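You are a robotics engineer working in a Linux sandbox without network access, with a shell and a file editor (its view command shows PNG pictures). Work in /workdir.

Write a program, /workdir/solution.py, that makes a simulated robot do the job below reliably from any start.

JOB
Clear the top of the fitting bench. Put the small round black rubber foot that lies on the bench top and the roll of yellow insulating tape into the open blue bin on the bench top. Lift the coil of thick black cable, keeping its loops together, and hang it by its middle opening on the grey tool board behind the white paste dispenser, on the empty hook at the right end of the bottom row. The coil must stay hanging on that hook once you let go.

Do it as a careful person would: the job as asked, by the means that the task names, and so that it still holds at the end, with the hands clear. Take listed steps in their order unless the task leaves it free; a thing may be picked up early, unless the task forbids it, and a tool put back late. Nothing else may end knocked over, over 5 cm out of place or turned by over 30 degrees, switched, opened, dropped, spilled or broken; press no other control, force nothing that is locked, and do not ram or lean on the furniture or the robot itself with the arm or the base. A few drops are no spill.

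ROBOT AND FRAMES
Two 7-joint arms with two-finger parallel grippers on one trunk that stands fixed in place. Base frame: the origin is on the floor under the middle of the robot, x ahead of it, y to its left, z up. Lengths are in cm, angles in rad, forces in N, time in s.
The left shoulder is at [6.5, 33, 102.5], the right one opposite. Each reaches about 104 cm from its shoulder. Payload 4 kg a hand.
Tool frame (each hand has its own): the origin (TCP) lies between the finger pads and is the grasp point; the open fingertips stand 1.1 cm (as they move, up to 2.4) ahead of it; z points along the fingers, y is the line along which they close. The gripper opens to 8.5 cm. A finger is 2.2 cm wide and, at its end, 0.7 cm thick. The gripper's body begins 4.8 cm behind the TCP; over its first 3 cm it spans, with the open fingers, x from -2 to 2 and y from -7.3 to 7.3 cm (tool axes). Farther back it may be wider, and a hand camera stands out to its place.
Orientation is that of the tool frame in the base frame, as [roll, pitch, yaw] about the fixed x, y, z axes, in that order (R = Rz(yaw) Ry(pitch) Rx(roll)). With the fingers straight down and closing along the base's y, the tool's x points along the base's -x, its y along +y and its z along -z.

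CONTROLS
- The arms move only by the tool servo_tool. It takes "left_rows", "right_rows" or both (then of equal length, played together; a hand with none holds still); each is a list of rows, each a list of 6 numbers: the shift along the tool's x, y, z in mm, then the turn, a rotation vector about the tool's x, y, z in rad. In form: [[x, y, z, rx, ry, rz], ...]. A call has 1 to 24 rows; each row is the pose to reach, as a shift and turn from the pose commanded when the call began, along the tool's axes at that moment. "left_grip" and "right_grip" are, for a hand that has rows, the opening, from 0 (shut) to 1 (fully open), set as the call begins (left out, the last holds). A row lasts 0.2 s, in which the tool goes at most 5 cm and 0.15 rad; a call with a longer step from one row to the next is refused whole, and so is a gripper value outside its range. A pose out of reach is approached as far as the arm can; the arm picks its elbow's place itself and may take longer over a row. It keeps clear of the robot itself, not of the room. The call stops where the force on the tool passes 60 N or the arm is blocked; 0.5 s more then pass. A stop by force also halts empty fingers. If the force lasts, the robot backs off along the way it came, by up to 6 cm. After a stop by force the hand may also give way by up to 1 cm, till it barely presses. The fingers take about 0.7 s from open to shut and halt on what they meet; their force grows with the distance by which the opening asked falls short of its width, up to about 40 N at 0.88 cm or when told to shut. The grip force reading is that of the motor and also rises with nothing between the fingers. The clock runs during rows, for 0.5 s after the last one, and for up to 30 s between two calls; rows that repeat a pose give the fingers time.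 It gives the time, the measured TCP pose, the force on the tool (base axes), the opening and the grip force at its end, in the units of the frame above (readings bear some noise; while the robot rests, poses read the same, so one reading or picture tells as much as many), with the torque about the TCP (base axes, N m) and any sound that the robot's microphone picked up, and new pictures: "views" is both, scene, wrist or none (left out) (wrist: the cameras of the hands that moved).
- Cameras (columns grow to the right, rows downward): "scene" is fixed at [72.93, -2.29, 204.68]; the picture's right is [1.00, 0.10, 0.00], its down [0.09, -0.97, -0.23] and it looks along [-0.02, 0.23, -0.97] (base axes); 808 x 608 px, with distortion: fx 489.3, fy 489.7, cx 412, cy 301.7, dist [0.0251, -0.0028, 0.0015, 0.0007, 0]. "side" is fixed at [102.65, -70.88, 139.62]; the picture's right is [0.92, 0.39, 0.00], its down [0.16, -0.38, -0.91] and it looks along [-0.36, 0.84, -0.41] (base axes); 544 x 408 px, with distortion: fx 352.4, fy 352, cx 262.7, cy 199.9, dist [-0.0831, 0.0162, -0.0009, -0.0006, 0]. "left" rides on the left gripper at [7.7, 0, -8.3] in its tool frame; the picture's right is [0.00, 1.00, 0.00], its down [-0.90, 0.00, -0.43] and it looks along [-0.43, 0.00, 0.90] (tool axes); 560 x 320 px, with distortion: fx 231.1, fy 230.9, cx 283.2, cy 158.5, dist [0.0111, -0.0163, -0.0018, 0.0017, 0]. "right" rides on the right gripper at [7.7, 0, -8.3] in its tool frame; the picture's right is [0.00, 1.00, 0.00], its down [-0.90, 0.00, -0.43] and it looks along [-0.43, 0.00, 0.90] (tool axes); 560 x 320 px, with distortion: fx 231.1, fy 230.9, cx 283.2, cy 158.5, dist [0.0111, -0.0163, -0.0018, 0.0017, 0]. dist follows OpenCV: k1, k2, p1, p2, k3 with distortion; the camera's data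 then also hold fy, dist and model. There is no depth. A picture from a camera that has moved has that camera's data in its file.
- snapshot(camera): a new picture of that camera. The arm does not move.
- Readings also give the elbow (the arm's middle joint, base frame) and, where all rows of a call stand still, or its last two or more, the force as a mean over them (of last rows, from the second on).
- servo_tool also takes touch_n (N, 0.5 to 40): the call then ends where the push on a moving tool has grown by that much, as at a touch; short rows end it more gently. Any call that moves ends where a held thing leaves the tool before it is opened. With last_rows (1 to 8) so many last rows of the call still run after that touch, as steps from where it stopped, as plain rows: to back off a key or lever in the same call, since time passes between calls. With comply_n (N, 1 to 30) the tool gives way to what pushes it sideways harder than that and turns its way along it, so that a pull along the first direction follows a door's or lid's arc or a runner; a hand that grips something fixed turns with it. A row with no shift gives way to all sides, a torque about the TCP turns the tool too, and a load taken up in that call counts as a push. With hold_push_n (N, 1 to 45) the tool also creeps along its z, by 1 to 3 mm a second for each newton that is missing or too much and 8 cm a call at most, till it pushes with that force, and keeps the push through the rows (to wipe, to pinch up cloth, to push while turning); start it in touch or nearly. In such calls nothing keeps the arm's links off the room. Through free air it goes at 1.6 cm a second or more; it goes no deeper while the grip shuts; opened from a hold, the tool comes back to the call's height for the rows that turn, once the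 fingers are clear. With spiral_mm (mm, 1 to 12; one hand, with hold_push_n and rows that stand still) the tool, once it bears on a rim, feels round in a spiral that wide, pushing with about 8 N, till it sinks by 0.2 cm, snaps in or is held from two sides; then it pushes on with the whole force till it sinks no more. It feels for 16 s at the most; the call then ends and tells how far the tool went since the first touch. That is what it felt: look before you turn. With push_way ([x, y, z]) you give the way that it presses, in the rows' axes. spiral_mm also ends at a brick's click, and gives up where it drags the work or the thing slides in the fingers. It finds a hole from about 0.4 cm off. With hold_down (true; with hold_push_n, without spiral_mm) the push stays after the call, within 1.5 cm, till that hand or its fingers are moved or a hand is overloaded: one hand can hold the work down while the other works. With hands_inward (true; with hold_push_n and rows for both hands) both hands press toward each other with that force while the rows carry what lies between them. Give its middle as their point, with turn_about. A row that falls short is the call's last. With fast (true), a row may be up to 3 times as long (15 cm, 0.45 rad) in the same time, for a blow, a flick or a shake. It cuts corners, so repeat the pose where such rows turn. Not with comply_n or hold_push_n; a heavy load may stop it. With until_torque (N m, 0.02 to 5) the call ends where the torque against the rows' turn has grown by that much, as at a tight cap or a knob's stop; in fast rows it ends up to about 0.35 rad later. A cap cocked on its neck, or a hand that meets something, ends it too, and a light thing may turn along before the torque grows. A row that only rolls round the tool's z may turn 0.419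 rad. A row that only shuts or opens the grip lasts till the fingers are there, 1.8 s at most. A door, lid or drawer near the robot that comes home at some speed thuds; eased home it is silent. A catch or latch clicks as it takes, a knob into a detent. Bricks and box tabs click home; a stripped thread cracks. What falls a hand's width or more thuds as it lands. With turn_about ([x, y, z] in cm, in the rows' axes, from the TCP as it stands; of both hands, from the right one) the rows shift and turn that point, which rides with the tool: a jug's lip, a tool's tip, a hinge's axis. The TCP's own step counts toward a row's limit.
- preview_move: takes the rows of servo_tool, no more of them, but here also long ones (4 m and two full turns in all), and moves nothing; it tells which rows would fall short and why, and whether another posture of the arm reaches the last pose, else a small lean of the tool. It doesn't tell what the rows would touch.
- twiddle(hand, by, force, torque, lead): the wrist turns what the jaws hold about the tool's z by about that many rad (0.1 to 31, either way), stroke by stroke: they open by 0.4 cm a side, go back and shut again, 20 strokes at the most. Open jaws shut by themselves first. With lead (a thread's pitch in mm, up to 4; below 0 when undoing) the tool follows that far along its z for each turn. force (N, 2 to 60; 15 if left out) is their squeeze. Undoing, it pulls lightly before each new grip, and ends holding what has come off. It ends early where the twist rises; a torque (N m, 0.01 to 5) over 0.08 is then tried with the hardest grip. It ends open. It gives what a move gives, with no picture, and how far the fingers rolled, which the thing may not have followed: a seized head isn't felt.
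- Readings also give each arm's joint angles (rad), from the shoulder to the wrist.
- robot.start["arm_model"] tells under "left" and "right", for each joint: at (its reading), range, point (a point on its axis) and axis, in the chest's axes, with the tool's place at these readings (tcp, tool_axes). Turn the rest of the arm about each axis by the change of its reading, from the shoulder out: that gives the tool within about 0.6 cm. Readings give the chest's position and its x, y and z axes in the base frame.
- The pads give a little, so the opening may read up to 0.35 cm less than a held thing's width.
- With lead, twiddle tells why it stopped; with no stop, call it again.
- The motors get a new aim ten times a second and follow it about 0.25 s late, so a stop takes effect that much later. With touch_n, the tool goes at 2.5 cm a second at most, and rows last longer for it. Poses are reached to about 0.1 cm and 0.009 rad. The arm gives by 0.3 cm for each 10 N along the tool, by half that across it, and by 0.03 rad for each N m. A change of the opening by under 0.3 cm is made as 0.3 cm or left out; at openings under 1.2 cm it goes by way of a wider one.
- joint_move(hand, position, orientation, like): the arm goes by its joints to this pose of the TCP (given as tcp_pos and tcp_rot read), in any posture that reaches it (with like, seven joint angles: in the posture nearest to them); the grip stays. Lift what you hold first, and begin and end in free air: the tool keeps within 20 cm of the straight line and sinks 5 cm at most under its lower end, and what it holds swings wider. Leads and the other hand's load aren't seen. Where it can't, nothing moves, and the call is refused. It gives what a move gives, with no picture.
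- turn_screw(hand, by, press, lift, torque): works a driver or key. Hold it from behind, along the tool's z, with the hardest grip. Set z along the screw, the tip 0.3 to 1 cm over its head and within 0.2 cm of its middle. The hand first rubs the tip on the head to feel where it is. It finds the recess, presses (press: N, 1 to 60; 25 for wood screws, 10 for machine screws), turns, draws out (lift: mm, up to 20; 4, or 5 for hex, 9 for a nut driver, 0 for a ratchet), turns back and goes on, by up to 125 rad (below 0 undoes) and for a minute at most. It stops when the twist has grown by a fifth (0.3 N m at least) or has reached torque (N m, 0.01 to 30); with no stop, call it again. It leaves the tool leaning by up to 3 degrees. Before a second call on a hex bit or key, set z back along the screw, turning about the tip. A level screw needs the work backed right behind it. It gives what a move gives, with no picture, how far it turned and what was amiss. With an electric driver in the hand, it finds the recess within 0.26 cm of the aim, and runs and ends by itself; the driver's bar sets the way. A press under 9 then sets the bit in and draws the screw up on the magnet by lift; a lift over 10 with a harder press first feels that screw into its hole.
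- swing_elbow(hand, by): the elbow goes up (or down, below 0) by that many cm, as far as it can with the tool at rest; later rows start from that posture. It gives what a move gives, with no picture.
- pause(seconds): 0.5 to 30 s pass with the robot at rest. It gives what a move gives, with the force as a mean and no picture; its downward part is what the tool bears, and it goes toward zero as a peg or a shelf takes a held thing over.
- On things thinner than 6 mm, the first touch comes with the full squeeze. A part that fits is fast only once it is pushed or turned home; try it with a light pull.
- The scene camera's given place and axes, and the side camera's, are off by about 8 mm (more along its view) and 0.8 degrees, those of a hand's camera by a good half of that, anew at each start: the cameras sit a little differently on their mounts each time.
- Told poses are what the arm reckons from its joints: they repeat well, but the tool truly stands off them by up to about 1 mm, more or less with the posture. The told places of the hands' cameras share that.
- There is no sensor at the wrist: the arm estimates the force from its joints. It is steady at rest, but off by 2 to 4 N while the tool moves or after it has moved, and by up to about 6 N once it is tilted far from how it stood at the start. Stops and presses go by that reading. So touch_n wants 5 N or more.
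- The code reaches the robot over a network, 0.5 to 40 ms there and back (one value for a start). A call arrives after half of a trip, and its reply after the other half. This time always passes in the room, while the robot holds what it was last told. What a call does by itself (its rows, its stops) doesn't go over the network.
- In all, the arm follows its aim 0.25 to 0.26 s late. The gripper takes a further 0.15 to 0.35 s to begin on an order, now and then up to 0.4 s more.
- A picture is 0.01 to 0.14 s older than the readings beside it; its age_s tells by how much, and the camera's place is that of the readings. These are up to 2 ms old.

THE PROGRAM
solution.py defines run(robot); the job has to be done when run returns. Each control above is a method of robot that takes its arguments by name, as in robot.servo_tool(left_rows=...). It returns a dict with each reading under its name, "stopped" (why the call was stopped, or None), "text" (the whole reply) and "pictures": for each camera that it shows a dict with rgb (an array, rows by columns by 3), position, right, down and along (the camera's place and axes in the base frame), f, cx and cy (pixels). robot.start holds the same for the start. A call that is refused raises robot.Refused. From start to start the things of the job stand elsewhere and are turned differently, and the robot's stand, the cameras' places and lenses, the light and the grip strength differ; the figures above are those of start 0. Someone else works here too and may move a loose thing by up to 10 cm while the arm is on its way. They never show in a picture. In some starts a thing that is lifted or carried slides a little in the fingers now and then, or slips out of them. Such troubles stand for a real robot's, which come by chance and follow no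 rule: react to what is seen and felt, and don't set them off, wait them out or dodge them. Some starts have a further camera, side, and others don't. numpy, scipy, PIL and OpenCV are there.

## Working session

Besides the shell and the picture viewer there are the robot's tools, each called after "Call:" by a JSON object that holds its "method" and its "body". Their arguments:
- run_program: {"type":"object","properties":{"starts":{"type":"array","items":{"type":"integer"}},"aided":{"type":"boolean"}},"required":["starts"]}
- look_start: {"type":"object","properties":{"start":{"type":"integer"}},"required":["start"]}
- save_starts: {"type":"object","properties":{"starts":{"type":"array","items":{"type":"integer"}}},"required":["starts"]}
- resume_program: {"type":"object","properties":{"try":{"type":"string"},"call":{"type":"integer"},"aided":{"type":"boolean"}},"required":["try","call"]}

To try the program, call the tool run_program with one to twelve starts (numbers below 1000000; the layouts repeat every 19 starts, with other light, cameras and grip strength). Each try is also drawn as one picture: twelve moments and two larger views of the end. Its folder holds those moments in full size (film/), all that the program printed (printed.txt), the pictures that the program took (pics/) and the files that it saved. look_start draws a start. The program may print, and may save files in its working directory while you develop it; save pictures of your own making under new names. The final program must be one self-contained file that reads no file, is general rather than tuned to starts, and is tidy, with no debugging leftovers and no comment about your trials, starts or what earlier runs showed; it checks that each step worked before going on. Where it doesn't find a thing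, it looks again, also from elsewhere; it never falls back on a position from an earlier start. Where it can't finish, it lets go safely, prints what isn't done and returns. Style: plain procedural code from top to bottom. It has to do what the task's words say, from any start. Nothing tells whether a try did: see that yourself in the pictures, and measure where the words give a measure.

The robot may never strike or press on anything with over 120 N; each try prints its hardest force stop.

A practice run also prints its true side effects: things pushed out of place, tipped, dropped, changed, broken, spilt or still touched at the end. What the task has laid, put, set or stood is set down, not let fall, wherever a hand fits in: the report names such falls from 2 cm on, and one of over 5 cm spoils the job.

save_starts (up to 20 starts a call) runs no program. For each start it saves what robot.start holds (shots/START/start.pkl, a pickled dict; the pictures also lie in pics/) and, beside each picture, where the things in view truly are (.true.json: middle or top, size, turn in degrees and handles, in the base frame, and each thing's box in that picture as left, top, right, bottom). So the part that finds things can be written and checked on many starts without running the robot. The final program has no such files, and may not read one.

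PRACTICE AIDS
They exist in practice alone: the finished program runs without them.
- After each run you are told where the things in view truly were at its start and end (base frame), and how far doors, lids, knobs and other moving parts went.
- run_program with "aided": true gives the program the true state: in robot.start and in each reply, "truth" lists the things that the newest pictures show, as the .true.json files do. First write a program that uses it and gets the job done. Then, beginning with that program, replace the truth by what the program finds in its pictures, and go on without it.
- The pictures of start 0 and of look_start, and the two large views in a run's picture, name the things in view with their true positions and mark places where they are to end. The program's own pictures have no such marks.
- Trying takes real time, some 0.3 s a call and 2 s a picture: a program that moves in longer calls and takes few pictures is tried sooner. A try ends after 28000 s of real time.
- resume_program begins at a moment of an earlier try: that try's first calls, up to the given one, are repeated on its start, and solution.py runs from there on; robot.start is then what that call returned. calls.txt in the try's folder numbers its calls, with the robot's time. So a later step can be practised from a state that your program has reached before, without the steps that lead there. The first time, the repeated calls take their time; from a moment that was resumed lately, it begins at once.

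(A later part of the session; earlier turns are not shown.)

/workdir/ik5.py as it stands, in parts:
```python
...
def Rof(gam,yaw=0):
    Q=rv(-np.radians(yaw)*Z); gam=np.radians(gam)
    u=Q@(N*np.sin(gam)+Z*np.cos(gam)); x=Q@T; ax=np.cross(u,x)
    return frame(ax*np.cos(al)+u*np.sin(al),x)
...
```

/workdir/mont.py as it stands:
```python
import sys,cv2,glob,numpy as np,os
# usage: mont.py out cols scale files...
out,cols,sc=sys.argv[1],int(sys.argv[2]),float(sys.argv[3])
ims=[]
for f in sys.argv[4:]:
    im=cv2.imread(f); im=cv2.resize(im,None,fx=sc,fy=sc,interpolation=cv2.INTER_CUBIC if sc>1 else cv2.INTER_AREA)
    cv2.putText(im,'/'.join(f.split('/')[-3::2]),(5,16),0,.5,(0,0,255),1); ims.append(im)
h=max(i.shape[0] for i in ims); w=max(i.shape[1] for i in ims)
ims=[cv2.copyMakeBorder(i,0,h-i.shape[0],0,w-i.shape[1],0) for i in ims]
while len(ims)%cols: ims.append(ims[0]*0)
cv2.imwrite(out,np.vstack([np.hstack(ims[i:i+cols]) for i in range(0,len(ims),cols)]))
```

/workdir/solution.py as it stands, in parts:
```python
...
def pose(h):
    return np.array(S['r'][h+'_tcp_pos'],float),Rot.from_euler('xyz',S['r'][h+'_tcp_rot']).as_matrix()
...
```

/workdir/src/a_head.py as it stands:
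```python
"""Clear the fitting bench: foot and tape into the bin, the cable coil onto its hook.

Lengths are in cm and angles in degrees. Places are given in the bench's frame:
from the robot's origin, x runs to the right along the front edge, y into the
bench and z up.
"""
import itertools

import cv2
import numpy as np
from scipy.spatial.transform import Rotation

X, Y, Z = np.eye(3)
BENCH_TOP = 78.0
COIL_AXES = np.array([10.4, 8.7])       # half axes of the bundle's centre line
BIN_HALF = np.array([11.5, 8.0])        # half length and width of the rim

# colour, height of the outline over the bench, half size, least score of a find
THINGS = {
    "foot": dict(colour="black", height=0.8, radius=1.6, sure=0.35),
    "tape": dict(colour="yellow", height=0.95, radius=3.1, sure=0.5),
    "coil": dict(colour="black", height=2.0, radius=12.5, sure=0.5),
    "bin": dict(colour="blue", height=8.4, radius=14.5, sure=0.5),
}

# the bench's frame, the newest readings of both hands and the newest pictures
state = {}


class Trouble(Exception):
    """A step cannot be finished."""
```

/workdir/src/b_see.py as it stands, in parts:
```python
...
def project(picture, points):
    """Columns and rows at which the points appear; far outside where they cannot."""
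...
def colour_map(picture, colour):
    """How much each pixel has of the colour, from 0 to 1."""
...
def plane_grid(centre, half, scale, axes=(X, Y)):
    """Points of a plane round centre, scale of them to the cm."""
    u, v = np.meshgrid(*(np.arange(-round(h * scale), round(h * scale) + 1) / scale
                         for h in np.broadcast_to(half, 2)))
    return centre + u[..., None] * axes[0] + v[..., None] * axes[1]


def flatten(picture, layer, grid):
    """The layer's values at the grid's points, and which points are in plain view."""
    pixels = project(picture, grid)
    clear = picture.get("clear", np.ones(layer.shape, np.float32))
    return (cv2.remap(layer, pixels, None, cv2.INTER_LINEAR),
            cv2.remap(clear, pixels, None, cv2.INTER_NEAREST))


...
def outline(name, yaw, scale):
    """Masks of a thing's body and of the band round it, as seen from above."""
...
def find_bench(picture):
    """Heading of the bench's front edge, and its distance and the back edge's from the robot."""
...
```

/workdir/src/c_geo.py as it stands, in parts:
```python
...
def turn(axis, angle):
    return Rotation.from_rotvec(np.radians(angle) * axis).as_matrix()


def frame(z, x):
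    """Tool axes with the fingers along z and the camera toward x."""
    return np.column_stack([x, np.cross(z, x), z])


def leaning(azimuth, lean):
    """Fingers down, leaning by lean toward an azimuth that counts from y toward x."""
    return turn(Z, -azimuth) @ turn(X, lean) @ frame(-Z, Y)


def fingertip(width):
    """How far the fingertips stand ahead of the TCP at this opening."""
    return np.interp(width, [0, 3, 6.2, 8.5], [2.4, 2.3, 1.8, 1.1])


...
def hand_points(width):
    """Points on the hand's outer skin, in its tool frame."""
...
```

View /workdir/v/mask.png

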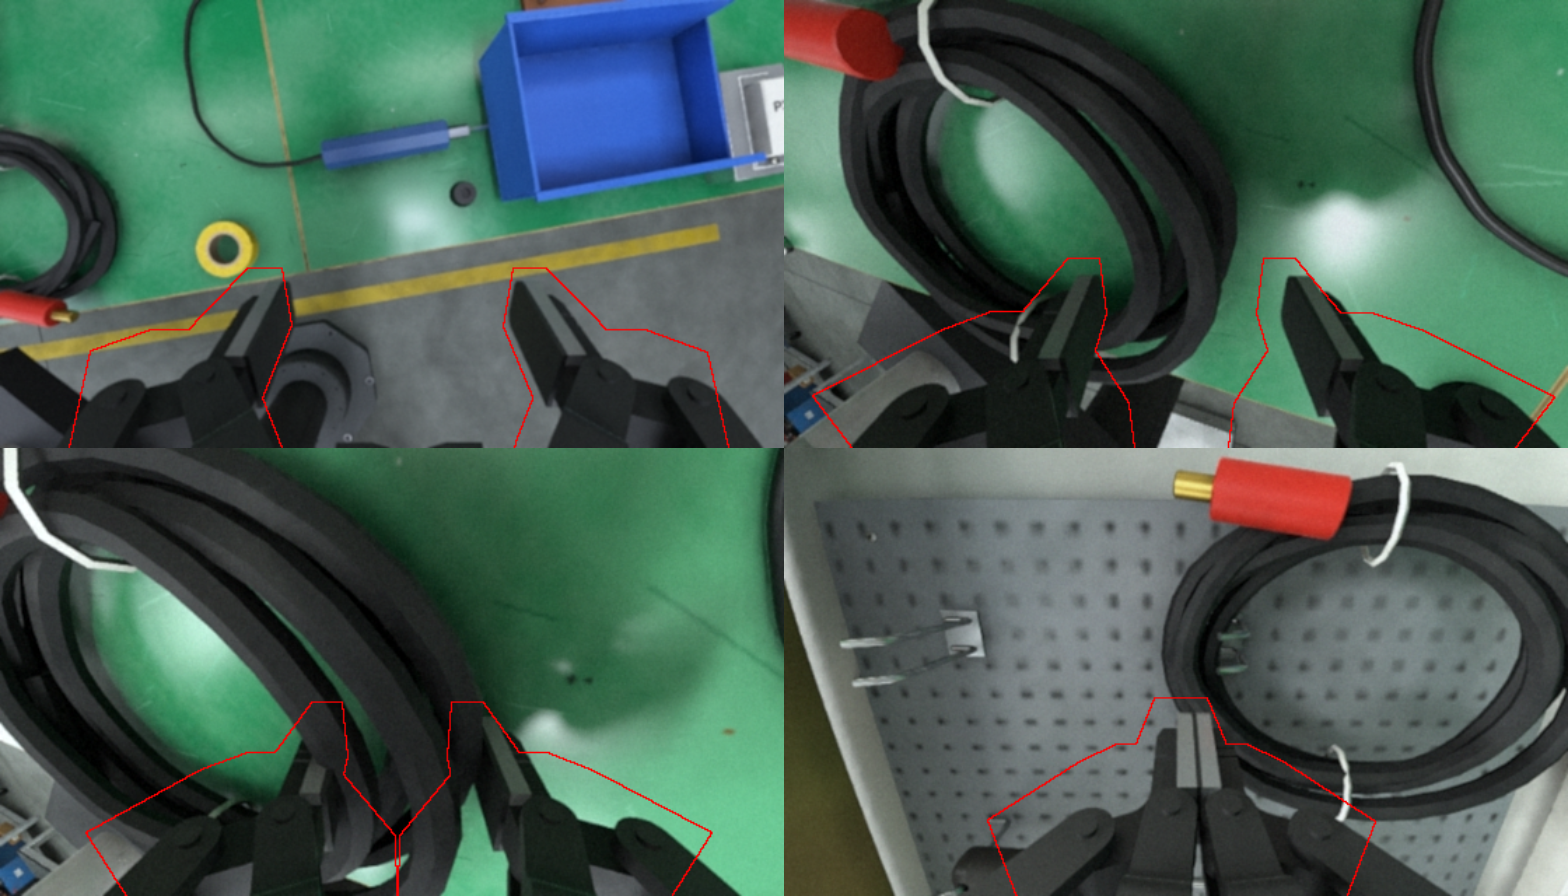

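```bash
cd /workdir && cat >> src/c_geo.py <<'E'
def wrist_distance(hand, pos, rot):
    """Distance from the shoulder to the wrist with the TCP at this pose."""
    shoulder = state["axes"].T @ [6.0, 33.0 if hand == "left" else -33.0, 102.5]
    return np.linalg.norm(pos - 31 * rot[:, 2] - shoulder)


def pinch_offset(name, rot):
    """From the middle of a small thing's underside to the TCP that holds it."""
    tip = fingertip(2 * THINGS[name]["radius"])
    lowest = (rot @ [-1.1, 0, tip])[2]
    return -(rot @ [0, 0, tip - 0.5]) * [1, 1, 0] + (0.35 - lowest) * Z


def holding_coil(slope, yaw=0):
    """The hand's axes when it holds the coil by its near rim, sloping back from upright."""
    return turn(Z, -yaw) @ turn(X, 90 + COIL_LEAN - slope) @ frame(-Z, X)


def coil_rim(angle):
    """Point of the bundle's centre line at this angle from the long axis, and the way outward."""
    way = turn(Z, angle) @ X
    point = way / np.linalg.norm(way[:2] / COIL_AXES)
    outward = np.append(point[:2] / COIL_AXES ** 2, 0)
    return point, outward / np.linalg.norm(outward)


E
cat >> src/b_see.py <<'E'
def past_fingers(picture, hand):
    """Mask of a hand camera's picture that leaves out the fingers."""
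    clear = np.ones(picture["rgb"].shape[:2], np.float32)
    tip, inside = fingertip(hand["width"]), hand["width"] / 2
    finger = ((tip + 0.15, 1.25, -0.15, 0.95), (tip - 4.2, 1.25, -0.15, 1.5))
    linkage = ((tip - 3.8, 1.8, 0.0, 1.9), (tip - 5.8, 1.8, -1.2, 4.0))
    for side, part in itertools.product((1, -1), (finger, linkage)):
        corners = np.array([[sign * x, side * (inside + y), z] for z, x, *ys in part for y in ys for sign in (1, -1)])
        pixels = project(picture, hand["pos"] + corners @ hand["rot"].T)
        cv2.fillConvexPoly(clear, cv2.convexHull(pixels[pixels[:, 0] > -1e3].astype(np.int32)), 0)
    return clear


def room_gauge(picture, name, found):
    """A function that tells how far points stay from what stands round a thing.

    A patch that is not bench counts as about as high as it is wide.
    """
    scale, half = 4, 30
    grid = plane_grid(found["place"], half, scale)
    layer = np.max([colour_map(picture, colour) for colour in ("black", "blue", "yellow", "red")], axis=0)
    values, seen = flatten(picture, layer, grid)
    own = outline(name, found["yaw"], scale)[0].astype(np.uint8)
    own = cv2.dilate(np.pad(own, (len(grid) - len(own)) // 2), disc(1.6 * scale))
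    plug = flatten(picture, colour_map(picture, "red"), grid)[0] > 0.6
    taken = ((values * seen > 0.6) & (own == 0) | plug) & (grid[..., 1] > state["front"] + 1.5)
    gaps = [(cv2.distanceTransform(1 - cv2.morphologyEx(taken.astype(np.uint8), cv2.MORPH_OPEN, disc(width * scale)),
                                   cv2.DIST_L2, 5) / scale, BENCH_TOP + height)
            for width, height in ((0.3, 1.0), (1.4, 4.5), (6.0, 9.6))]

    def room(points):
        column, row = np.clip((points - grid[0, 0])[:, :2] * scale + 0.5, 0, len(grid) - 1).astype(int).T
        return min(np.maximum(gap[row, column], points[:, 2] - top).min() for gap, top in gaps)
    return room


def disc(size):
    return cv2.getStructuringElement(cv2.MORPH_ELLIPSE, (int(size) | 1,) * 2)


E
cat > src/d_move.py <<'E'
# ---------------------------------------------------------------- moves

def take_in(reply):
    """Keep a reply's readings and pictures in the bench's frame; return why it stopped."""
    to_bench = state["axes"].T
    for hand in ("left", "right"):
        if hand + "_tcp_pos" in reply:
            rot = Rotation.from_euler("xyz", reply[hand + "_tcp_rot"]).as_matrix()
            state[hand] = dict(pos=to_bench @ reply[hand + "_tcp_pos"], rot=to_bench @ rot,
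                               force=to_bench @ reply[hand + "_ft_force"], width=reply[hand + "_width"])
    for camera, picture in reply.get("pictures", {}).items():
        picture = {**picture, **{key: to_bench @ picture[key] for key in ("position", "right", "down", "along")}}
        if camera in ("left", "right"):
            picture["clear"] = past_fingers(picture, state[camera])
        state["pictures"][camera] = picture
    return reply.get("stopped")


def look(robot, camera):
    take_in(robot.snapshot(camera=camera))
    return state["pictures"][camera]


def move(robot, hand, pos, rot=None, step=3.0, spin=5.0, opening=None, pivot=np.zeros(3), **options):
    """Go straight to a pose, by step cm and spin degrees a row; return why it stopped early, if it did.

    pivot is the point, in the tool's frame, that goes straight.
    """
    rot = state[hand]["rot"] if rot is None else rot
    if opening is not None:
        options[hand + "_grip"] = min(opening / 8.5, 1.0)
    for _ in range(8):
        now = state[hand]
        shift = now["rot"].T @ (pos + rot @ pivot - now["pos"]) - pivot
        twist = Rotation.from_matrix(now["rot"].T @ rot).as_rotvec()
        count = int(max(np.linalg.norm(shift) / step, np.degrees(np.linalg.norm(twist)) / spin)) + 1
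        rows = []
        for part in np.minimum(np.arange(1, min(count + 1, 24) + 1) / count, 1):
            swing = Rotation.from_rotvec(part * twist).apply(pivot) - pivot
            rows.append([*(10 * (part * shift - swing)), *(part * twist)])
        stopped = take_in(robot.servo_tool(**{hand + "_rows": rows}, **options))
        if stopped or count <= 24:
            return stopped
    return "too far"


def shift(robot, hand, by, **options):
    return move(robot, hand, state[hand]["pos"] + by, **options)


def swing(robot, hand, pos, rot, posture):
    """Go to a pose by the joints, ending near a posture."""
    try:
        return take_in(robot.joint_move(hand=hand, position=list(state["axes"] @ pos), like=list(posture),
                                        orientation=list(Rotation.from_matrix(state["axes"] @ rot).as_euler("xyz"))))
    except robot.Refused:
        return move(robot, hand, pos, rot)


def set_opening(robot, hand, opening):
    """Open or shut the fingers and wait for them; return the width that they reach."""
    take_in(robot.servo_tool(**{hand + "_rows": [[0] * 6] * 5, hand + "_grip": min(opening / 8.5, 1.0)}))
    return state[hand]["width"]


def park(robot, hand):
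    """Take a hand up and back from the bench, out of the other's way."""
    pos = state[hand]["pos"]
    if pos[2] < 100:
        shift(robot, hand, (100 - pos[2]) * Z)
    if hand == "left":
        move(robot, hand, np.array([pos[0], min(pos[1], state["front"] + 8), max(pos[2], 105)]))
        swing(robot, hand, np.array([-10, state["front"] - 2, 122]), leaning(0, 10), LEFT_UP)
    else:
        swing(robot, hand, np.array([55, state["front"] - 25, 118]), leaning(0, 30), RIGHT_UP)


E
cat > src/e_small.py <<'E'
# ---------------------------------------------------------------- finding things

def view_from_above(robot, hand, place):
    """A picture of the hand's camera from high above a place, or as near as the arm gets."""
    if state[hand]["pos"][2] < 96:
        shift(robot, hand, (98 - state[hand]["pos"][2]) * Z)
    rot = leaning(0, 12) if hand == "left" else leaning(10, 28)
    pos = np.array([place[0] + 1, place[1] - 6, 106.0 if hand == "left" else 101.0])
    while wrist_distance(hand, pos, rot) > 70 and pos[1] > 30:
        pos -= [0.5, 1, 0]
    if np.trace(state[hand]["rot"].T @ rot) > 2.8 and np.linalg.norm(pos - state[hand]["pos"]) < 12:
        move(robot, hand, pos, rot, opening=8.5)
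    else:
        set_opening(robot, hand, 8.5)
        swing(robot, hand, pos, rot, LEFT_UP if hand == "left" else RIGHT_UP)
    return look(robot, hand)


def find_on_bench(picture, name, place=None, half=None):
    """Find a thing that lies on the bench: near a place, or else anywhere in reach."""
    if place is None:
        place, half = (35, state["front"] + 21), (60, 22)
    return find(picture, name, np.array([place[0], place[1], BENCH_TOP + THINGS[name]["height"]]), half)


def search(robot, hand, name, hint=None):
    """Find a thing and look at it from above: at the hint, where the scene camera sees it, all along the bench."""
    def hints():
        if hint is not None:
            yield hint
            park(robot, hand)
        seen = find_on_bench(look(robot, "scene"), name)
        if seen:
            yield seen["place"]
        for x in (5, 20) if hand == "left" else (20, 40, 60):
            yield np.array([x, state["front"] + 10])

    for place in hints():
        found = find_on_bench(view_from_above(robot, hand, place), name, place, 16)
        if found and np.linalg.norm(found["place"][:2] - place[:2]) > 5:
            found = find_on_bench(view_from_above(robot, hand, found["place"]), name, found["place"], 8)
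        if found:
            return found
    raise Trouble(f"the {name} is nowhere to be seen")


# ---------------------------------------------------------------- foot and tape

def plan_drop(name, box, others, leans):
    """Where in the bin to set a thing down, and how to hold the hand, so that it clears the walls."""
    radius = THINGS[name]["radius"]
    skin = hand_points(2 * radius + 0.8)
    along = turn(Z, box["yaw"])
    floor = box["place"] * [1, 1, 0] + BIN_FLOOR * Z
    best = None
    for azimuth, lean in itertools.product(range(-10, 51, 10), leans):
        rot = leaning(azimuth - box["yaw"], lean)
        offset = pinch_offset(name, rot)
        for a, b in itertools.product(range(-5, 7), np.arange(0, 6.6 - radius)):
            spot = floor + along @ [a, b, 0]
            if wrist_distance("right", spot + offset, rot) > LONGEST_REACH:
                continue
            points = spot + offset + skin @ rot.T
            inside = (points - floor) @ along
            to_walls = np.min(BIN_HALF - 0.7 - np.abs(inside[:, :2]), axis=1)
            room = np.maximum(to_walls, inside[:, 2] - BIN_DEPTH).min()
            for other, size in others:
                low = np.vstack([points[inside[:, 2] < 2.5], spot])
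                gap = np.linalg.norm((low - other)[:, :2], axis=1) - size
                room = min(room, gap.min() + 0.3, gap[-1] - radius + 0.3)
            merit = min(room, 1.3) - 0.005 * lean - (0.03 * abs(a) if others else 0.12 * a)
            if best is None or merit > best["merit"]:
                best = dict(merit=merit, spot=spot, rot=rot, lean=lean, room=room)
    if best is None:
        raise Trouble("the bin is out of reach")
    return best


def plan_pinch(name, found, lean):
    """The hand's axes and opening that take a small thing with the most room round the fingers."""
    room = room_gauge(state["pictures"]["right"], name, found)
    base = found["place"] * [1, 1, 0] + BENCH_TOP * Z
    best = None
    for azimuth, play in itertools.product(range(-50, 81, 10), (2.4, 1.6)):
        rot, opening = leaning(azimuth, lean), min(2 * THINGS[name]["radius"] + play, 8.5)
        pos = base + pinch_offset(name, rot)
        if wrist_distance("right", pos, rot) < LONGEST_REACH:
            merit = min(room(pos + hand_points(opening) @ rot.T), 1.5) + 0.5 * play - 0.006 * abs(azimuth - 10)
            if best is None or merit > best[0]:
                best = (merit, rot, opening)
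    if best is None:
        raise Trouble(f"the {name} is out of reach")
    return best[1:]


def holds(name):
    return abs(state["right"]["width"] - 2 * THINGS[name]["radius"] + 0.3) < 0.9


def pick_small(robot, name, found, lean):
    """Take the foot or the tape off the bench; tell whether it is in the hand."""
    rot, opening = plan_pinch(name, found, lean)
    place = found["place"]
    grasp = place * [1, 1, 0] + BENCH_TOP * Z + pinch_offset(name, rot)
    swing(robot, "right", grasp + 16 * Z, rot, RIGHT_UP)
    for height, tolerance in ((8, 2.5), (3, 1.5), (0, 0.6)):
        if move(robot, "right", grasp + height * Z, rot, step=2, opening=opening, **({} if height > 3 else dict(touch_n=8))):
            return False
        seen = find_on_bench(look(robot, "right"), name, place, 3)
        if not seen or np.linalg.norm(seen["place"] - place) > tolerance:
            return False
        grasp, place = grasp + seen["place"] - place, seen["place"]
    set_opening(robot, "right", 0)
    if holds(name):
        shift(robot, "right", 1.5 * Z, step=1)
    return holds(name)


def drop_in_bin(robot, name, box, others, lean):
    """Carry what the right hand holds into the bin and set it down; tell whether it got there."""
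    plan = plan_drop(name, box, others, [lean])
    pos = state["right"]["pos"]
    move(robot, "right", np.array([pos[0], max(pos[1], min(pos[1] + 4, state["front"] + 7)), 92]), step=2)
    rest = plan["spot"] + pinch_offset(name, plan["rot"])
    if holds(name):
        move(robot, "right", rest + 12 * Z, plan["rot"], step=2.5)
    if not holds(name):
        return False
    find_on_bench(look(robot, "right"), "bin", box["place"], 12)
    move(robot, "right", rest + 2 * Z, step=1.5, touch_n=8)
    look(robot, "right")
    move(robot, "right", rest - 1.5 * Z, step=0.25, touch_n=5)
    look(robot, "right")
    set_opening(robot, "right", state["right"]["width"] + 1.0)
    shift(robot, "right", 12 * Z, step=1.5)
    return True


def in_bin(picture, name, box):
    """Where a thing lies in the bin, or None."""
    found = find(picture, name, box["place"] * [1, 1, 0] + (BIN_FLOOR + THINGS[name]["height"]) * Z, 12)
    if found and np.all(np.abs((found["place"] - box["place"]) @ turn(Z, box["yaw"]))[:2] < BIN_HALF):
        return found["place"]
    return None


def put_in_bin(robot, name):
    """Put the foot or the tape into the bin, and see that it lies there."""
    box, hint = state.get("bin"), None
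    for _ in range(8):
        state["bin"] = box = search(robot, "right", "bin", box and box["place"])
        content = {thing: in_bin(state["pictures"]["right"], thing, box) for thing in ("foot", "tape")}
        if content[name] is not None:
            return
        others = [(place, THINGS[thing]["radius"]) for thing, place in content.items() if place is not None]
        lean = plan_drop(name, box, others, range(26, 51, 3))["lean"]
        found = search(robot, "right", name, state["places"].get(name))
        state["places"][name] = found["place"]
        if pick_small(robot, name, found, lean):
            drop_in_bin(robot, name, box, others, lean)
        else:
            set_opening(robot, "right", max(state["right"]["width"], 2 * THINGS[name]["radius"] + 1.2))
    raise Trouble(f"the {name} could not be put into the bin")


E
python - <<'E'
import re
s=open('/workdir/src/a_head.py').read()
s=s.replace('''BIN_HALF = np.array([11.5, 8.0])        # half length and width of the rim
''','''COIL_LEAN = 20                          # of the fingers, inward, when they take the coil's rim
BIN_HALF = np.array([11.5, 8.0])        # half length and width of the rim
BIN_FLOOR, BIN_DEPTH = 79.6, 7.1
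LONGEST_REACH = 72.6                    # from the shoulder to the wrist

# postures (joint angles) for the long moves
RIGHT_UP = [0.6, 0.5, 0.0, 1.2, 0.0, 1.0, 0.0]
LEFT_UP = [0.7, 0.7, 0.6, 1.3, 0.0, 1.3, 0.0]
LEFT_AT_BOARD = [0.6, 1.0, 1.5, 1.7, -1.6, 0.5, 2.3]
''').replace('radius=12.5, sure=0.5','radius=12.5, sure=0.4')
open('/workdir/src/a_head.py','w').write(s)
E
cat > src/z_run1.py <<'E'
def run(robot):
    heading, state["front"], state["back"] = find_bench(robot.start["pictures"]["scene"])
    state.update(axes=turn(Z, heading), pictures={}, places={})
    take_in(robot.start)
    for name in THINGS:
        seen = find_on_bench(state["pictures"]["scene"], name)
        if seen:
            state["places"][name] = seen["place"]
    park(robot, "left")
    for name in ("foot", "tape"):
        put_in_bin(robot, name)
    park(robot, "right")
E
cat > src/dev.py <<'E'


# ======== practice harness ========
import pickle as _pk, sys as _sys
np.set_printoptions(precision=1, suppress=True, linewidth=200)
_T = {}; _L = []; _N = dict(foot='rubber foot', tape='insulating tape', coil='tied cable coil', bin='parts bin')
_take_in = take_in; _find = find; _run = run; _calls = [0]
def _tr(name):
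    t = _T.get(_N[name]); return None if t is None else state['axes'].T @ t['centre']
def take_in(reply):
    old = {h: state.get(h) for h in ('left', 'right')}
    r = _take_in(reply); _calls[0] += 1
    before = {n: _tr(n) for n in _N}
    for t in reply.get('truth', []): _T[t['name']] = t
    who = _sys._getframe(2).f_code.co_name + '/' + _sys._getframe(1).f_code.co_name
    for cam in reply.get('pictures', {}):
        p = state['pictures'][cam]; p['id'] = len(_L); _L.append(dict(cam=cam, who=who, pic=p, truth=dict(_T), hand=state.get(cam), axes=state['axes'], front=state['front']))
    for h in ('left', 'right'):
        if h + '_tcp_pos' in reply and old[h] and (np.abs(old[h]['pos'] - state[h]['pos']).max() > .05 or abs(old[h]['width'] - state[h]['width']) > .1 or np.abs(old[h]['rot'] - state[h]['rot']).max() > .01):
            s = state[h]
            print('%d %.0f %s %s' % (_calls[0] - 1, reply['time_s'], who, h[0]), s['pos'], 'z', np.array2string(s['rot'][:, 2], precision=2), 'F', s['force'], 'w', s['width'], 'q', np.array(reply[h + '_joint angles']), r or '')
    for n in _N:
        if before[n] is not None and np.linalg.norm(_tr(n) - before[n]) > .25: print('      true', n, _tr(n), 'tilt', _T[_N[n]]['tilt'], 'yaw', _T[_N[n]]['yaw'])
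    return r
def find(picture, name, centre, half, axes=(X, Y)):
    r = _find(picture, name, centre, half, axes); t = _tr(name)
    print('   find', name, 'pic', picture.get('id'), None if r is None else '%s s%.2f yaw %d' % (r['place'], r['score'], r['yaw']), '' if r is None or t is None else 'err %s' % (r['place'] - t))
    return r
def _wrap(fn):
    def g(*a, **k):
        r = fn(*a, **k); print('   ', fn.__name__, {k: v for k, v in r.items() if k != 'rot'} if isinstance(r, dict) else '', 'z', np.array2string((r['rot'] if isinstance(r, dict) else r[0])[:, 2], precision=2)); return r
    return g
plan_drop = _wrap(plan_drop); plan_pinch = _wrap(plan_pinch)
def run(robot):
    try: _run(robot)
    finally:
        _pk.dump(_L, open('log.pkl', 'wb'))
E
cat src/a_head.py src/c_geo.py src/b_see.py src/d_move.py src/e_small.py src/z_run1.py src/dev.py > solution.py; python -c "
import solution as s,numpy as np
print(s.leaning(30,40)[:,2], s.leaning(0,0), s.holding_coil(45,8), s.pinch_offset('foot',s.leaning(0,38)))
from ik5 import Rof,N,T,Z
print(np.array([T,N,Z])@Rof(45,8))" | (head -12; tail -3)
```

```text
[ 0.3  0.6 -0.8] [[ 0.  1.  0.]
 [ 1.  0.  0.]
 [ 0.  0. -1.]] [[ 1.  -0.1  0.1]
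 [-0.1 -0.4  0.9]
 [ 0.  -0.9 -0.4]] [ 0.  -1.1  2.8]
psi 45 ht 19.4
   viewA  [ 1.42  0.93  1.08  1.95  1.16  0.75 -0.84] 0.0 E [  8.15   8.95 127.12] clr 24.6 tau 15.6
   viewB  [ 0.74  0.94  1.06  1.65  1.7   0.42 -1.08] 0.0 E [ 29.87  15.02 127.01] clr 14.8 tau 22.9
   viewC  [ 0.59  1.23  0.88  1.24  1.5   0.7  -0.97] 0.0 E [ 36.02  19.77 116.23] clr 24.8 tau 30.5
   S1     [ 1.2   0.69  1.32  1.63 -0.23  1.04  0.57] 0.0 E [ 17.59   6.22 134.58] clr 22.8 tau 15.3
   S2     [ 0.99  0.71  1.3   1.66 -0.17  0.55  0.87] 0.0 E [ 22.95   8.38 134.02] clr 14.4 tau 16.9
   near   [ 0.57  0.79  1.17  1.54 -1.01  0.18  1.85] 0.0 E [ 35.08  10.35 131.59] clr 9.0 tau 23.4
```

```bash
cd /workdir && python - <<'E'
s=open('src/c_geo.py').read()
s=s.replace('''    lowest = (rot @ [-1.1, 0, tip])[2]
    return -(rot @ [0, 0, tip - 0.5]) * [1, 1, 0] + (0.35 - lowest) * Z''','''    lowest = (rot @ [-1.1, 0, tip])[2]
    return -(rot @ [-0.7, 0, tip]) * [1, 1, 0] + (0.3 - lowest) * Z''')
open('src/c_geo.py','w').write(s)
E
cat > mk.sh <<'E'
#!/bin/bash
# usage: mk.sh runfile [dev]
cd /workdir; cat src/a_head.py src/c_geo.py src/b_see.py src/d_move.py src/e_small.py $(ls src/f_coil.py 2>/dev/null) src/$1.py ${2:+src/dev.py} > solution.py; python -m pyflakes solution.py 2>/dev/null | head; python -c "import solution"
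E
chmod +x mk.sh; ./mk.sh z_run1 dev
```

```text
(no output)
```

Call:
{"method": "run_program", "body": {"starts": [1], "aided": true}}

```text
start 1: the program ran to its end; ended at 112 s after 59 calls; force stops 0; side effects: none; picture: runs/018_start1/film.png
truly, at the start (base frame, cm): rubber foot middle [72.8, 4.9, 78.8], turned -70.0 degrees; parts bin middle [88.6, -2.0, 82.8], turned 45.0 degrees; insulating tape middle [52.0, 23.7, 78.9], turned 45.0 degrees; tied cable coil middle [39.7, 45.8, 81.2], turned -55.0 degrees; bottom right middle tool board hook top [91.1, 77.8, 117.7], turned -45.0 degrees; paste dispenser lever middle [50.1, 64.3, 116.5], turned to -0.0 degrees (shut 0.0, open 70.0); paste dispenser ram middle [45.6, 66.8, 100.0], slid to -0.0 (shut 0.0, open 6.0)
truly, at the end (base frame, cm): rubber foot middle [87.4, 3.1, 80.7], turned 0.0 degrees; parts bin middle [87.9, -2.4, 82.9], turned 44.0 degrees; insulating tape middle [92.5, -2.6, 80.1], turned 36.0 degrees; tied cable coil middle [39.7, 45.8, 81.2], turned -55.0 degrees; bottom right middle tool board hook top [91.1, 77.8, 117.7], turned -45.0 degrees; paste dispenser lever middle [50.1, 64.3, 116.5], turned to -0.0 degrees (shut 0.0, open 70.0); paste dispenser ram middle [45.6, 66.8, 100.0], slid to -0.0 (shut 0.0, open 6.0)
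truly, parts that move: paste dispenser lever turns from 0 (shut) to 70 (open) degrees: -0 at the start, -0 to -0 on the way, -0 at the end; paste dispenser ram slides from 0 (shut) to 60 (open) mm: -0 at the start, -0 to -0 on the way, -0 at the end; screwdriver bit turns from 0 (shut) to 360 (open) degrees: 0 at the start, -0.1 to 0 on the way, -0.1 at the end; driver controller power switch turns from 0 (shut) to 60 (open) degrees: -0 at the start, -0 to -0 on the way, -0 at the end; driver controller torque dial turns from 0 (shut) to 240 (open) degrees: 0 at the start, 0 to 0 on the way, 0 at the end; cooling fan rotor turns from 0 (shut) to 360 (open) degrees: 0 at the start, 0 to 0 on the way, 0 at the end
9] F [-0.  -0.3  0.1] w 6.12 q [ 1.1  0.9  0.3  1.5  0.2  0.1 -0.6] 
45 80 shift/move r [20.7 52.8 82. ] z [ 0.11  0.6  -0.79] F [ 0.9  0.5 -2.1] w 6.12 q [ 1.1  0.9  0.3  1.5  0.2  0.2 -0.6] 
      true tape [20.9 53.3 80.4] tilt 0 yaw 45.0
    plan_drop {'merit': np.float64(0.851611403344816), 'spot': array([68.1, 62.8, 79.6]), 'lean': 38, 'room': np.float64(1.161611403344816)} z [ 0.21  0.58 -0.79]
46 82 drop_in_bin/move r [20.8 56.1 91.9] z [ 0.11  0.6  -0.79] F [ 1.  -0.  -0.5] w 6.12 q [ 1.1  0.8  0.2  1.3  0.2  0.5 -0.5] 
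      true tape [20.9 56.5 90.4] tilt 0 yaw 45.0
47 90 drop_in_bin/move r [67.8 62.1 94. ] z [ 0.21  0.59 -0.78] F [ 0.5 -0.4  0.3] w 6.12 q [ 0.3  1.3  1.2  0.  -1.3  1.1  0.2] 
      true tape [68.  62.5 92.5] tilt 1 yaw 35.0
   find bin pic 19 [64.6 61.8 86.4] s0.56 yaw 4 err [-0.1  1.8  3.5]
49 95 drop_in_bin/move r [67.9 62.4 84. ] z [ 0.21  0.58 -0.78] F [ 0.4 -0.9  0. ] w 6.12 q [ 0.5  1.5  1.5  0.4 -1.7  1.   0.4] 
      true tape [68.1 62.8 82.5] tilt 1 yaw 35.0
51 98 drop_in_bin/move r [67.8 62.2 82. ] z [ 0.21  0.58 -0.78] F [ 1.1 -0.2  0.4] w 6.12 q [ 0.5  1.5  1.5  0.4 -1.7  1.   0.4] stopped in row 11 (right hand): the force on the tool changed by as much as was asked; the commanded pose now lies on the row's line, as far along as the tool got
      true foot [60.4 63.2 80.7] tilt 5 yaw 0.0
      true tape [68.  62.6 80.4] tilt 1 yaw 35.0
      true bin [64.7 59.5 82.8] tilt 5 yaw 44.0
53 100 drop_in_bin/set_opening r [67.9 62.3 82.1] z [ 0.21  0.58 -0.79] F [ 0.8 -1.8 -0.2] w 7.13 q [ 0.5  1.5  1.5  0.4 -1.7  1.   0.4] 
      true tape [68.1 62.7 80.1] tilt 5 yaw 36.0
54 102 shift/move r [67.8 62.1 93.3] z [ 0.21  0.59 -0.78] F [ 0.1 -0.5 -0.8] w 7.13 q [ 0.3  1.3  1.6  0.  -1.7  1.1  0.2] 
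55 103 shift/move r [67.8 62.1 94.6] z [ 0.21  0.59 -0.78] F [ 0.6 -0.4 -0.4] w 7.07 q [ 0.3  1.3  1.6  0.  -1.6  1.1  0.2] 
56 105 view_from_above/set_opening r [67.8 62.1 94.6] z [ 0.21  0.59 -0.78] F [ 0.9 -0.8 -0.9] w 8.48 q [ 0.3  1.3  1.6  0.  -1.6  1.1  0.2] 
57 110 view_from_above/swing r [ 63.   49.8 101. ] z [ 0.08  0.46 -0.88] F [ 1.3 -1.  -0.4] w 8.51 q [ 0.3  0.9  0.2  0.7 -0.4  1.1  0.5] 
   find bin pic 22 [64.1 59.4 86.4] s0.81 yaw 0 err [-0.6 -0.2  3.5]
   find foot pic 22 [60.3 63.1 80.4] s0.91 yaw 0 err [-0.1 -0.1 -0.3]
   find tape pic 22 [68.  62.6 80.5] s0.87 yaw 0 err [-0.1 -0.1  0.5]
59 112 park/swing r [ 55.   24.1 118. ] z [ 0.    0.5  -0.87] F [0.9 0.2 0.6] w 8.48 q [-0.1  0.2 -0.2  1.3 -0.3  1.2  0.8]
```

```bash
cd /workdir && head -62 runs/018_start1/printed.txt | cut -c1-210; ls runs/018_start1
```

```text
   find foot pic 0 [48.7 54.5 78.8] s0.77 yaw 0 err [-0.1  0.2  0. ]
   find tape pic 0 [20.7 53.1 79. ] s0.80 yaw 0 err [-0.  -0.1  0. ]
   find coil pic 0 [-3.7 60.8 80. ] s0.54 yaw -12 err [-0.1  0.3 -1.2]
   find bin pic 0 [64.1 60.5 86.4] s0.83 yaw 0 err [-0.8  0.2  3.6]
2 8 park/swing l [-10.   47.2 122. ] z [ 0.    0.17 -0.98] F [ 0.3 -1.1  1.4] w 8.51 q [-0.4 -0.3 -0.1  1.6  0.1  1.7 -0.5] 
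   find bin pic 4 [64.1 60.5 86.4] s0.83 yaw 0 err [-0.8  0.2  3.6]
5 16 view_from_above/swing r [ 63.1  50.5 100.9] z [ 0.08  0.46 -0.88] F [-0.5 -0.8  1.3] w 8.51 q [ 0.3  0.9  0.2  0.6 -0.4  1.1  0.5] 
   find bin pic 5 [64.3 60.  86.4] s0.83 yaw 0 err [-0.5 -0.3  3.6]
   find foot pic 5 None 
   find tape pic 5 None 
    plan_drop {'merit': np.float64(1.5047781750208356), 'spot': array([60.3, 64. , 79.6]), 'lean': 41, 'room': np.float64(1.2297781750208356)} z [-0.11  0.65 -0.75]
8 20 view_from_above/swing r [ 49.7  48.5 101.1] z [ 0.09  0.46 -0.88] F [ 1.5 -0.1 -0.8] w 8.51 q [ 0.4  0.7 -0.1  1.1 -0.1  0.9  0.2] 
   find foot pic 6 [48.7 54.4 78.8] s0.82 yaw 0 err [-0.1  0.1  0. ]
    plan_pinch  z [ 0.57  0.33 -0.75]
10 23 pick_small/swing r [47.8 53.9 96.7] z [ 0.57  0.33 -0.75] F [-0.5 -0.5 -1.4] w 8.51 q [ 1.   1.   0.8  1.  -0.1  0.9 -0.9] 
11 25 pick_small/move r [47.9 53.9 88.8] z [ 0.57  0.32 -0.75] F [-0.6 -0.1 -1.5] w 5.6 q [ 1.1  1.1  0.8  1.1 -0.1  0.7 -1. ] 
   find foot pic 7 [48.8 54.5 78.8] s0.78 yaw 0 err [0.  0.2 0. ]
13 28 pick_small/move r [47.9 54.  83.7] z [ 0.56  0.33 -0.76] F [-0.1 -0.4  0.7] w 5.6 q [ 1.1  1.1  0.7  1.1 -0.1  0.6 -1. ] 
   find foot pic 8 [48.8 54.5 78.8] s0.59 yaw 0 err [0.  0.2 0. ]
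15 30 pick_small/move r [47.9 54.  80.7] z [ 0.57  0.33 -0.75] F [-1.3  0.5  0.3] w 5.6 q [ 1.1  1.2  0.7  1.1 -0.1  0.6 -1. ] 
   find foot pic 9 [48.8 54.4 78.8] s0.46 yaw 0 err [0.  0.1 0. ]
17 32 pick_small/set_opening r [48.  54.  80.8] z [ 0.57  0.33 -0.75] F [-0.1 -0.8 -0.5] w 2.92 q [ 1.1  1.2  0.7  1.1 -0.1  0.6 -1. ] 
18 33 shift/move r [47.9 54.  82.2] z [ 0.57  0.33 -0.75] F [-0.5 -1.1 -3.8] w 2.92 q [ 1.1  1.2  0.7  1.1 -0.1  0.6 -1. ] 
      true foot [48.7 54.4 80.3] tilt 0 yaw -70.0
    plan_drop {'merit': np.float64(1.5047781750208356), 'spot': array([60.3, 64. , 79.6]), 'lean': 41, 'room': np.float64(1.2297781750208356)} z [-0.11  0.65 -0.75]
19 35 drop_in_bin/move r [47.9 56.2 92.1] z [ 0.57  0.33 -0.75] F [-0.7 -0.3 -2.4] w 2.92 q [ 1.   1.1  0.7  0.9 -0.1  0.9 -1. ] 
      true foot [48.7 56.5 90.1] tilt 0 yaw -70.0
20 41 drop_in_bin/move r [60.4 62.9 94.2] z [-0.11  0.65 -0.75] F [ 1.3 -0.9  0.8] w 2.92 q [ 0.3  1.3  1.3  0.  -1.8  1.2  0.7] 
      true foot [60.3 63.6 92.2] tilt 1 yaw 0.0
   find bin pic 10 [64.2 61.1 86.4] s0.71 yaw -2 err [-0.6  0.7  3.6]
22 46 drop_in_bin/move r [60.6 63.2 84.4] z [-0.11  0.65 -0.75] F [ 1.2 -1.4  1.9] w 2.92 q [ 0.4  1.5  1.7  0.3 -2.2  1.2  0.9] 
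      true foot [60.6 63.9 82.3] tilt 1 yaw 0.0
24 49 drop_in_bin/move r [60.6 63.1 82.8] z [-0.11  0.65 -0.76] F [ 1.8 -0.7  2.8] w 2.92 q [ 0.4  1.5  1.7  0.4 -2.2  1.2  1. ] stopped in row 12 (right hand): the force on the tool changed by as much as was a
      true foot [60.5 63.8 80.8] tilt 1 yaw 0.0
26 51 drop_in_bin/set_opening r [60.6 63.  82.7] z [-0.11  0.64 -0.76] F [ 1.3 -0.4  3.5] w 3.89 q [ 0.4  1.5  1.7  0.4 -2.2  1.2  1. ] 
      true foot [60.3 63.6 80.8] tilt 5 yaw 2.0
27 53 shift/move r [60.4 62.8 93.9] z [-0.11  0.65 -0.75] F [ 1.1  0.1 -0.3] w 3.89 q [ 0.3  1.4  1.8  0.  -2.2  1.2  0.7] 
28 54 shift/move r [60.3 62.7 95.9] z [-0.1   0.66 -0.75] F [ 2.8 -0.2 -0.1] w 3.89 q [ 0.3  1.3  1.7  0.  -2.2  1.3  0.7] 
29 56 view_from_above/set_opening r [60.3 62.7 95.9] z [-0.1   0.66 -0.75] F [ 2.4 -0.3  0. ] w 8.48 q [ 0.3  1.3  1.7  0.  -2.2  1.3  0.7] 
30 62 view_from_above/swing r [ 63.3  50.1 101. ] z [ 0.08  0.46 -0.88] F [ 1.2 -0.8  1.4] w 8.48 q [ 0.3  0.9  0.2  0.7 -0.4  1.1  0.5] 
   find bin pic 13 [64.1 59.8 86.4] s0.83 yaw 0 err [-0.6 -0.2  3.5]
   find foot pic 13 [60.3 63.5 80.4] s0.91 yaw 0 err [-0.  -0.1 -0.3]
   find tape pic 13 None 
32 63 view_from_above/move r [ 63.1  49.7 101. ] z [ 0.08  0.46 -0.88] F [ 2.  -0.6 -1. ] w 8.48 q [ 0.3  0.9  0.2  0.7 -0.4  1.1  0.5] 
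   find bin pic 14 [64.1 59.8 86.4] s0.83 yaw 0 err [-0.6 -0.2  3.5]
   find foot pic 14 [60.3 63.5 80.4] s0.91 yaw 0 err [-0.  -0.1 -0.3]
   find tape pic 14 None 
    plan_drop {'merit': np.float64(0.851611403344816), 'spot': array([68.1, 62.8, 79.6]), 'lean': 38, 'room': np.float64(1.161611403344816)} z [ 0.21  0.58 -0.79]
35 68 view_from_above/swing r [ 21.6  47.1 101. ] z [ 0.09  0.46 -0.88] F [ 1.8 -0.7 -0.2] w 8.48 q [ 1.   0.6  0.1  1.3  0.2  0.8 -0.4] 
   find tape pic 15 [20.6 53.3 79. ] s0.88 yaw 0 err [-0.1  0.   0. ]
    plan_pinch  z [ 0.11  0.61 -0.79]
37 70 pick_small/swing r [20.5 52.7 96.4] z [ 0.11  0.61 -0.79] F [ 0.6 -1.8  0.1] w 8.48 q [ 1.1  0.7  0.2  1.4  0.2  0.5 -0.5] 
38 72 pick_small/move r [20.5 52.7 88.3] z [ 0.11  0.61 -0.79] F [1.3 0.1 0.4] w 8.48 q [ 1.1  0.8  0.2  1.5  0.2  0.3 -0.6] 
   find tape pic 16 [20.8 53.4 79. ] s0.87 yaw 0 err [0.  0.1 0. ]
40 75 pick_small/move r [20.7 52.8 83.4] z [ 0.11  0.61 -0.79] F [ 0.6 -1.1  1.1] w 8.48 q [ 1.1  0.9  0.3  1.5  0.2  0.2 -0.6] 
   find tape pic 17 [20.8 53.4 79. ] s0.84 yaw 0 err [0.1 0.1 0. ]
42 77 pick_small/move r [20.7 52.9 80.4] z [ 0.11  0.6  -0.79] F [ 0.2 -0.2  0.7] w 8.48 q [ 1.1  0.9  0.3  1.5  0.2  0.1 -0.6] 
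   find tape pic 18 [20.8 53.3 79. ] s0.84 yaw 0 err [0.1 0.  0. ]
44 79 pick_small/set_opening r [20.7 52.9 80.5] z [ 0.11  0.6  -0.79] F [-0.  -0.3  0.1] w 6.12 q [ 1.1  0.9  0.3  1.5  0.2  0.1 -0.6] 
45 80 shift/move r [20.7 52.8 82. ] z [ 0.11  0.6  -0.79] F [ 0.9  0.5 -2.1] w 6.12 q [ 1.1  0.9  0.3  1.5  0.2  0.2 -0.6] 
      true tape [20.9 53.3 80.4] tilt 0 yaw 45.0
    plan_drop {'merit': np.float64(0.851611403344816), 'spot': array([68.1, 62.8, 79.6]), 'lean': 38, 'room': np.float64(1.161611403344816)} z [ 0.21  0.58 -0.79]
calls.txt
film
film.png
log.pkl
pics
printed.txt
solution.py
```

```bash
cd /workdir && ls runs/018_start1/pics | grep png | tr '\n' ' '; python mont.py v/m18.png 2 1.3 $(ls runs/018_start1/pics/*_right.png | tail -10 | sed -n '1p;5p;7,10p')
```

```text
000_left.png 000_right.png 000_scene.png 000_side.png 004_scene.png 008_right.png 011_right.png 015_right.png 017_right.png 020_right.png 026_right.png 028_right.png 031_right.png 039_right.png 041_right.png 045_right.png 048_right.png 051_right.png 053_right.png 060_right.png 062_right.png 065_right.png 073_right.png 
```

View /workdir/v/m18.png

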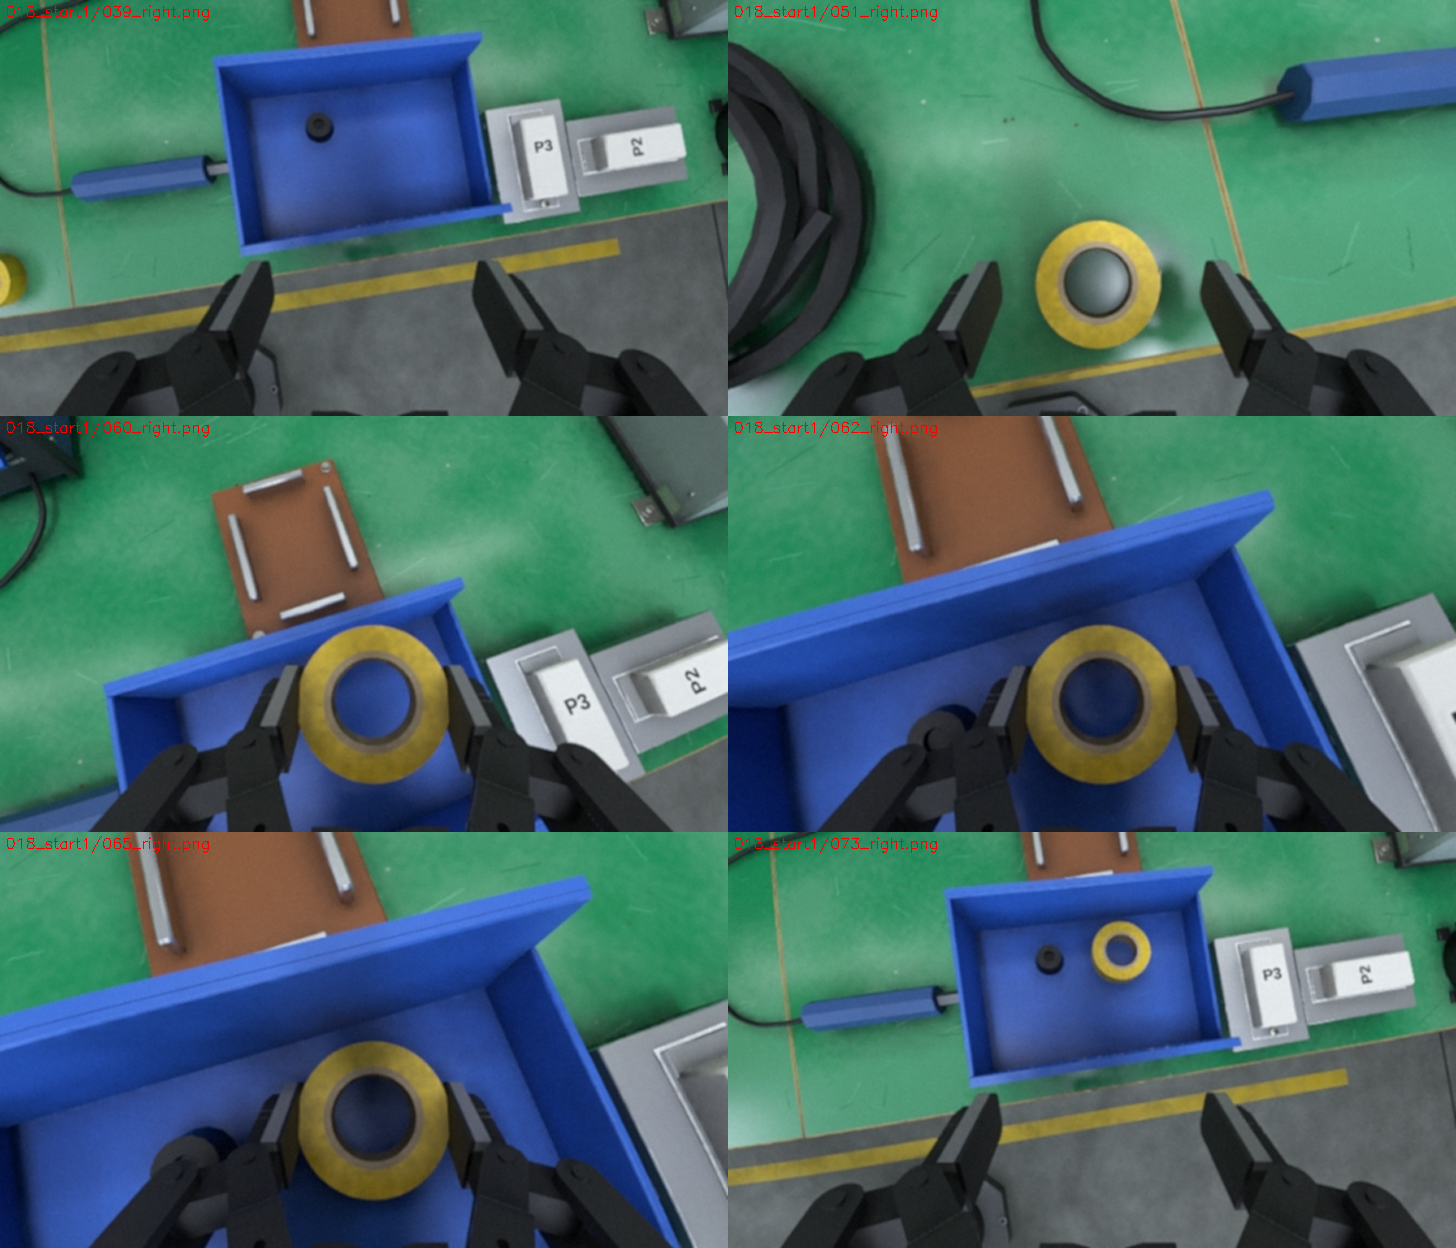

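```bash
cd /workdir && sed -n 45,56p runs/018_start1/calls.txt | cut -c1-150; cat > src/z_t1.py <<'E'
def run(robot):
    state.update(axes=turn(Z, -45), pictures={}, places={}, front=49.5)
    take_in(robot.start)
    take_in(robot.pause(seconds=.5))
    for i in range(9):
        r=robot.servo_tool(right_rows=[[*(10*state['right']['rot'].T@(-.3*Z)),0,0,0]]*3); take_in(r)
        print('   ',_tr('bin'),_T['parts bin']['tilt'],_tr('tape'))
    look(robot,'scene'); look(robot,'side')
E
./mk.sh z_t1 dev
```

```text
45 79.8 s servo_tool
46 81.8 s servo_tool
47 90.3 s servo_tool
48 90.3 s snapshot
49 95.2 s servo_tool
50 95.2 s snapshot
51 98.0 s servo_tool
52 98.0 s snapshot
53 99.9 s servo_tool
54 102.4 s servo_tool
55 103.2 s servo_tool
56 105.1 s servo_tool
```

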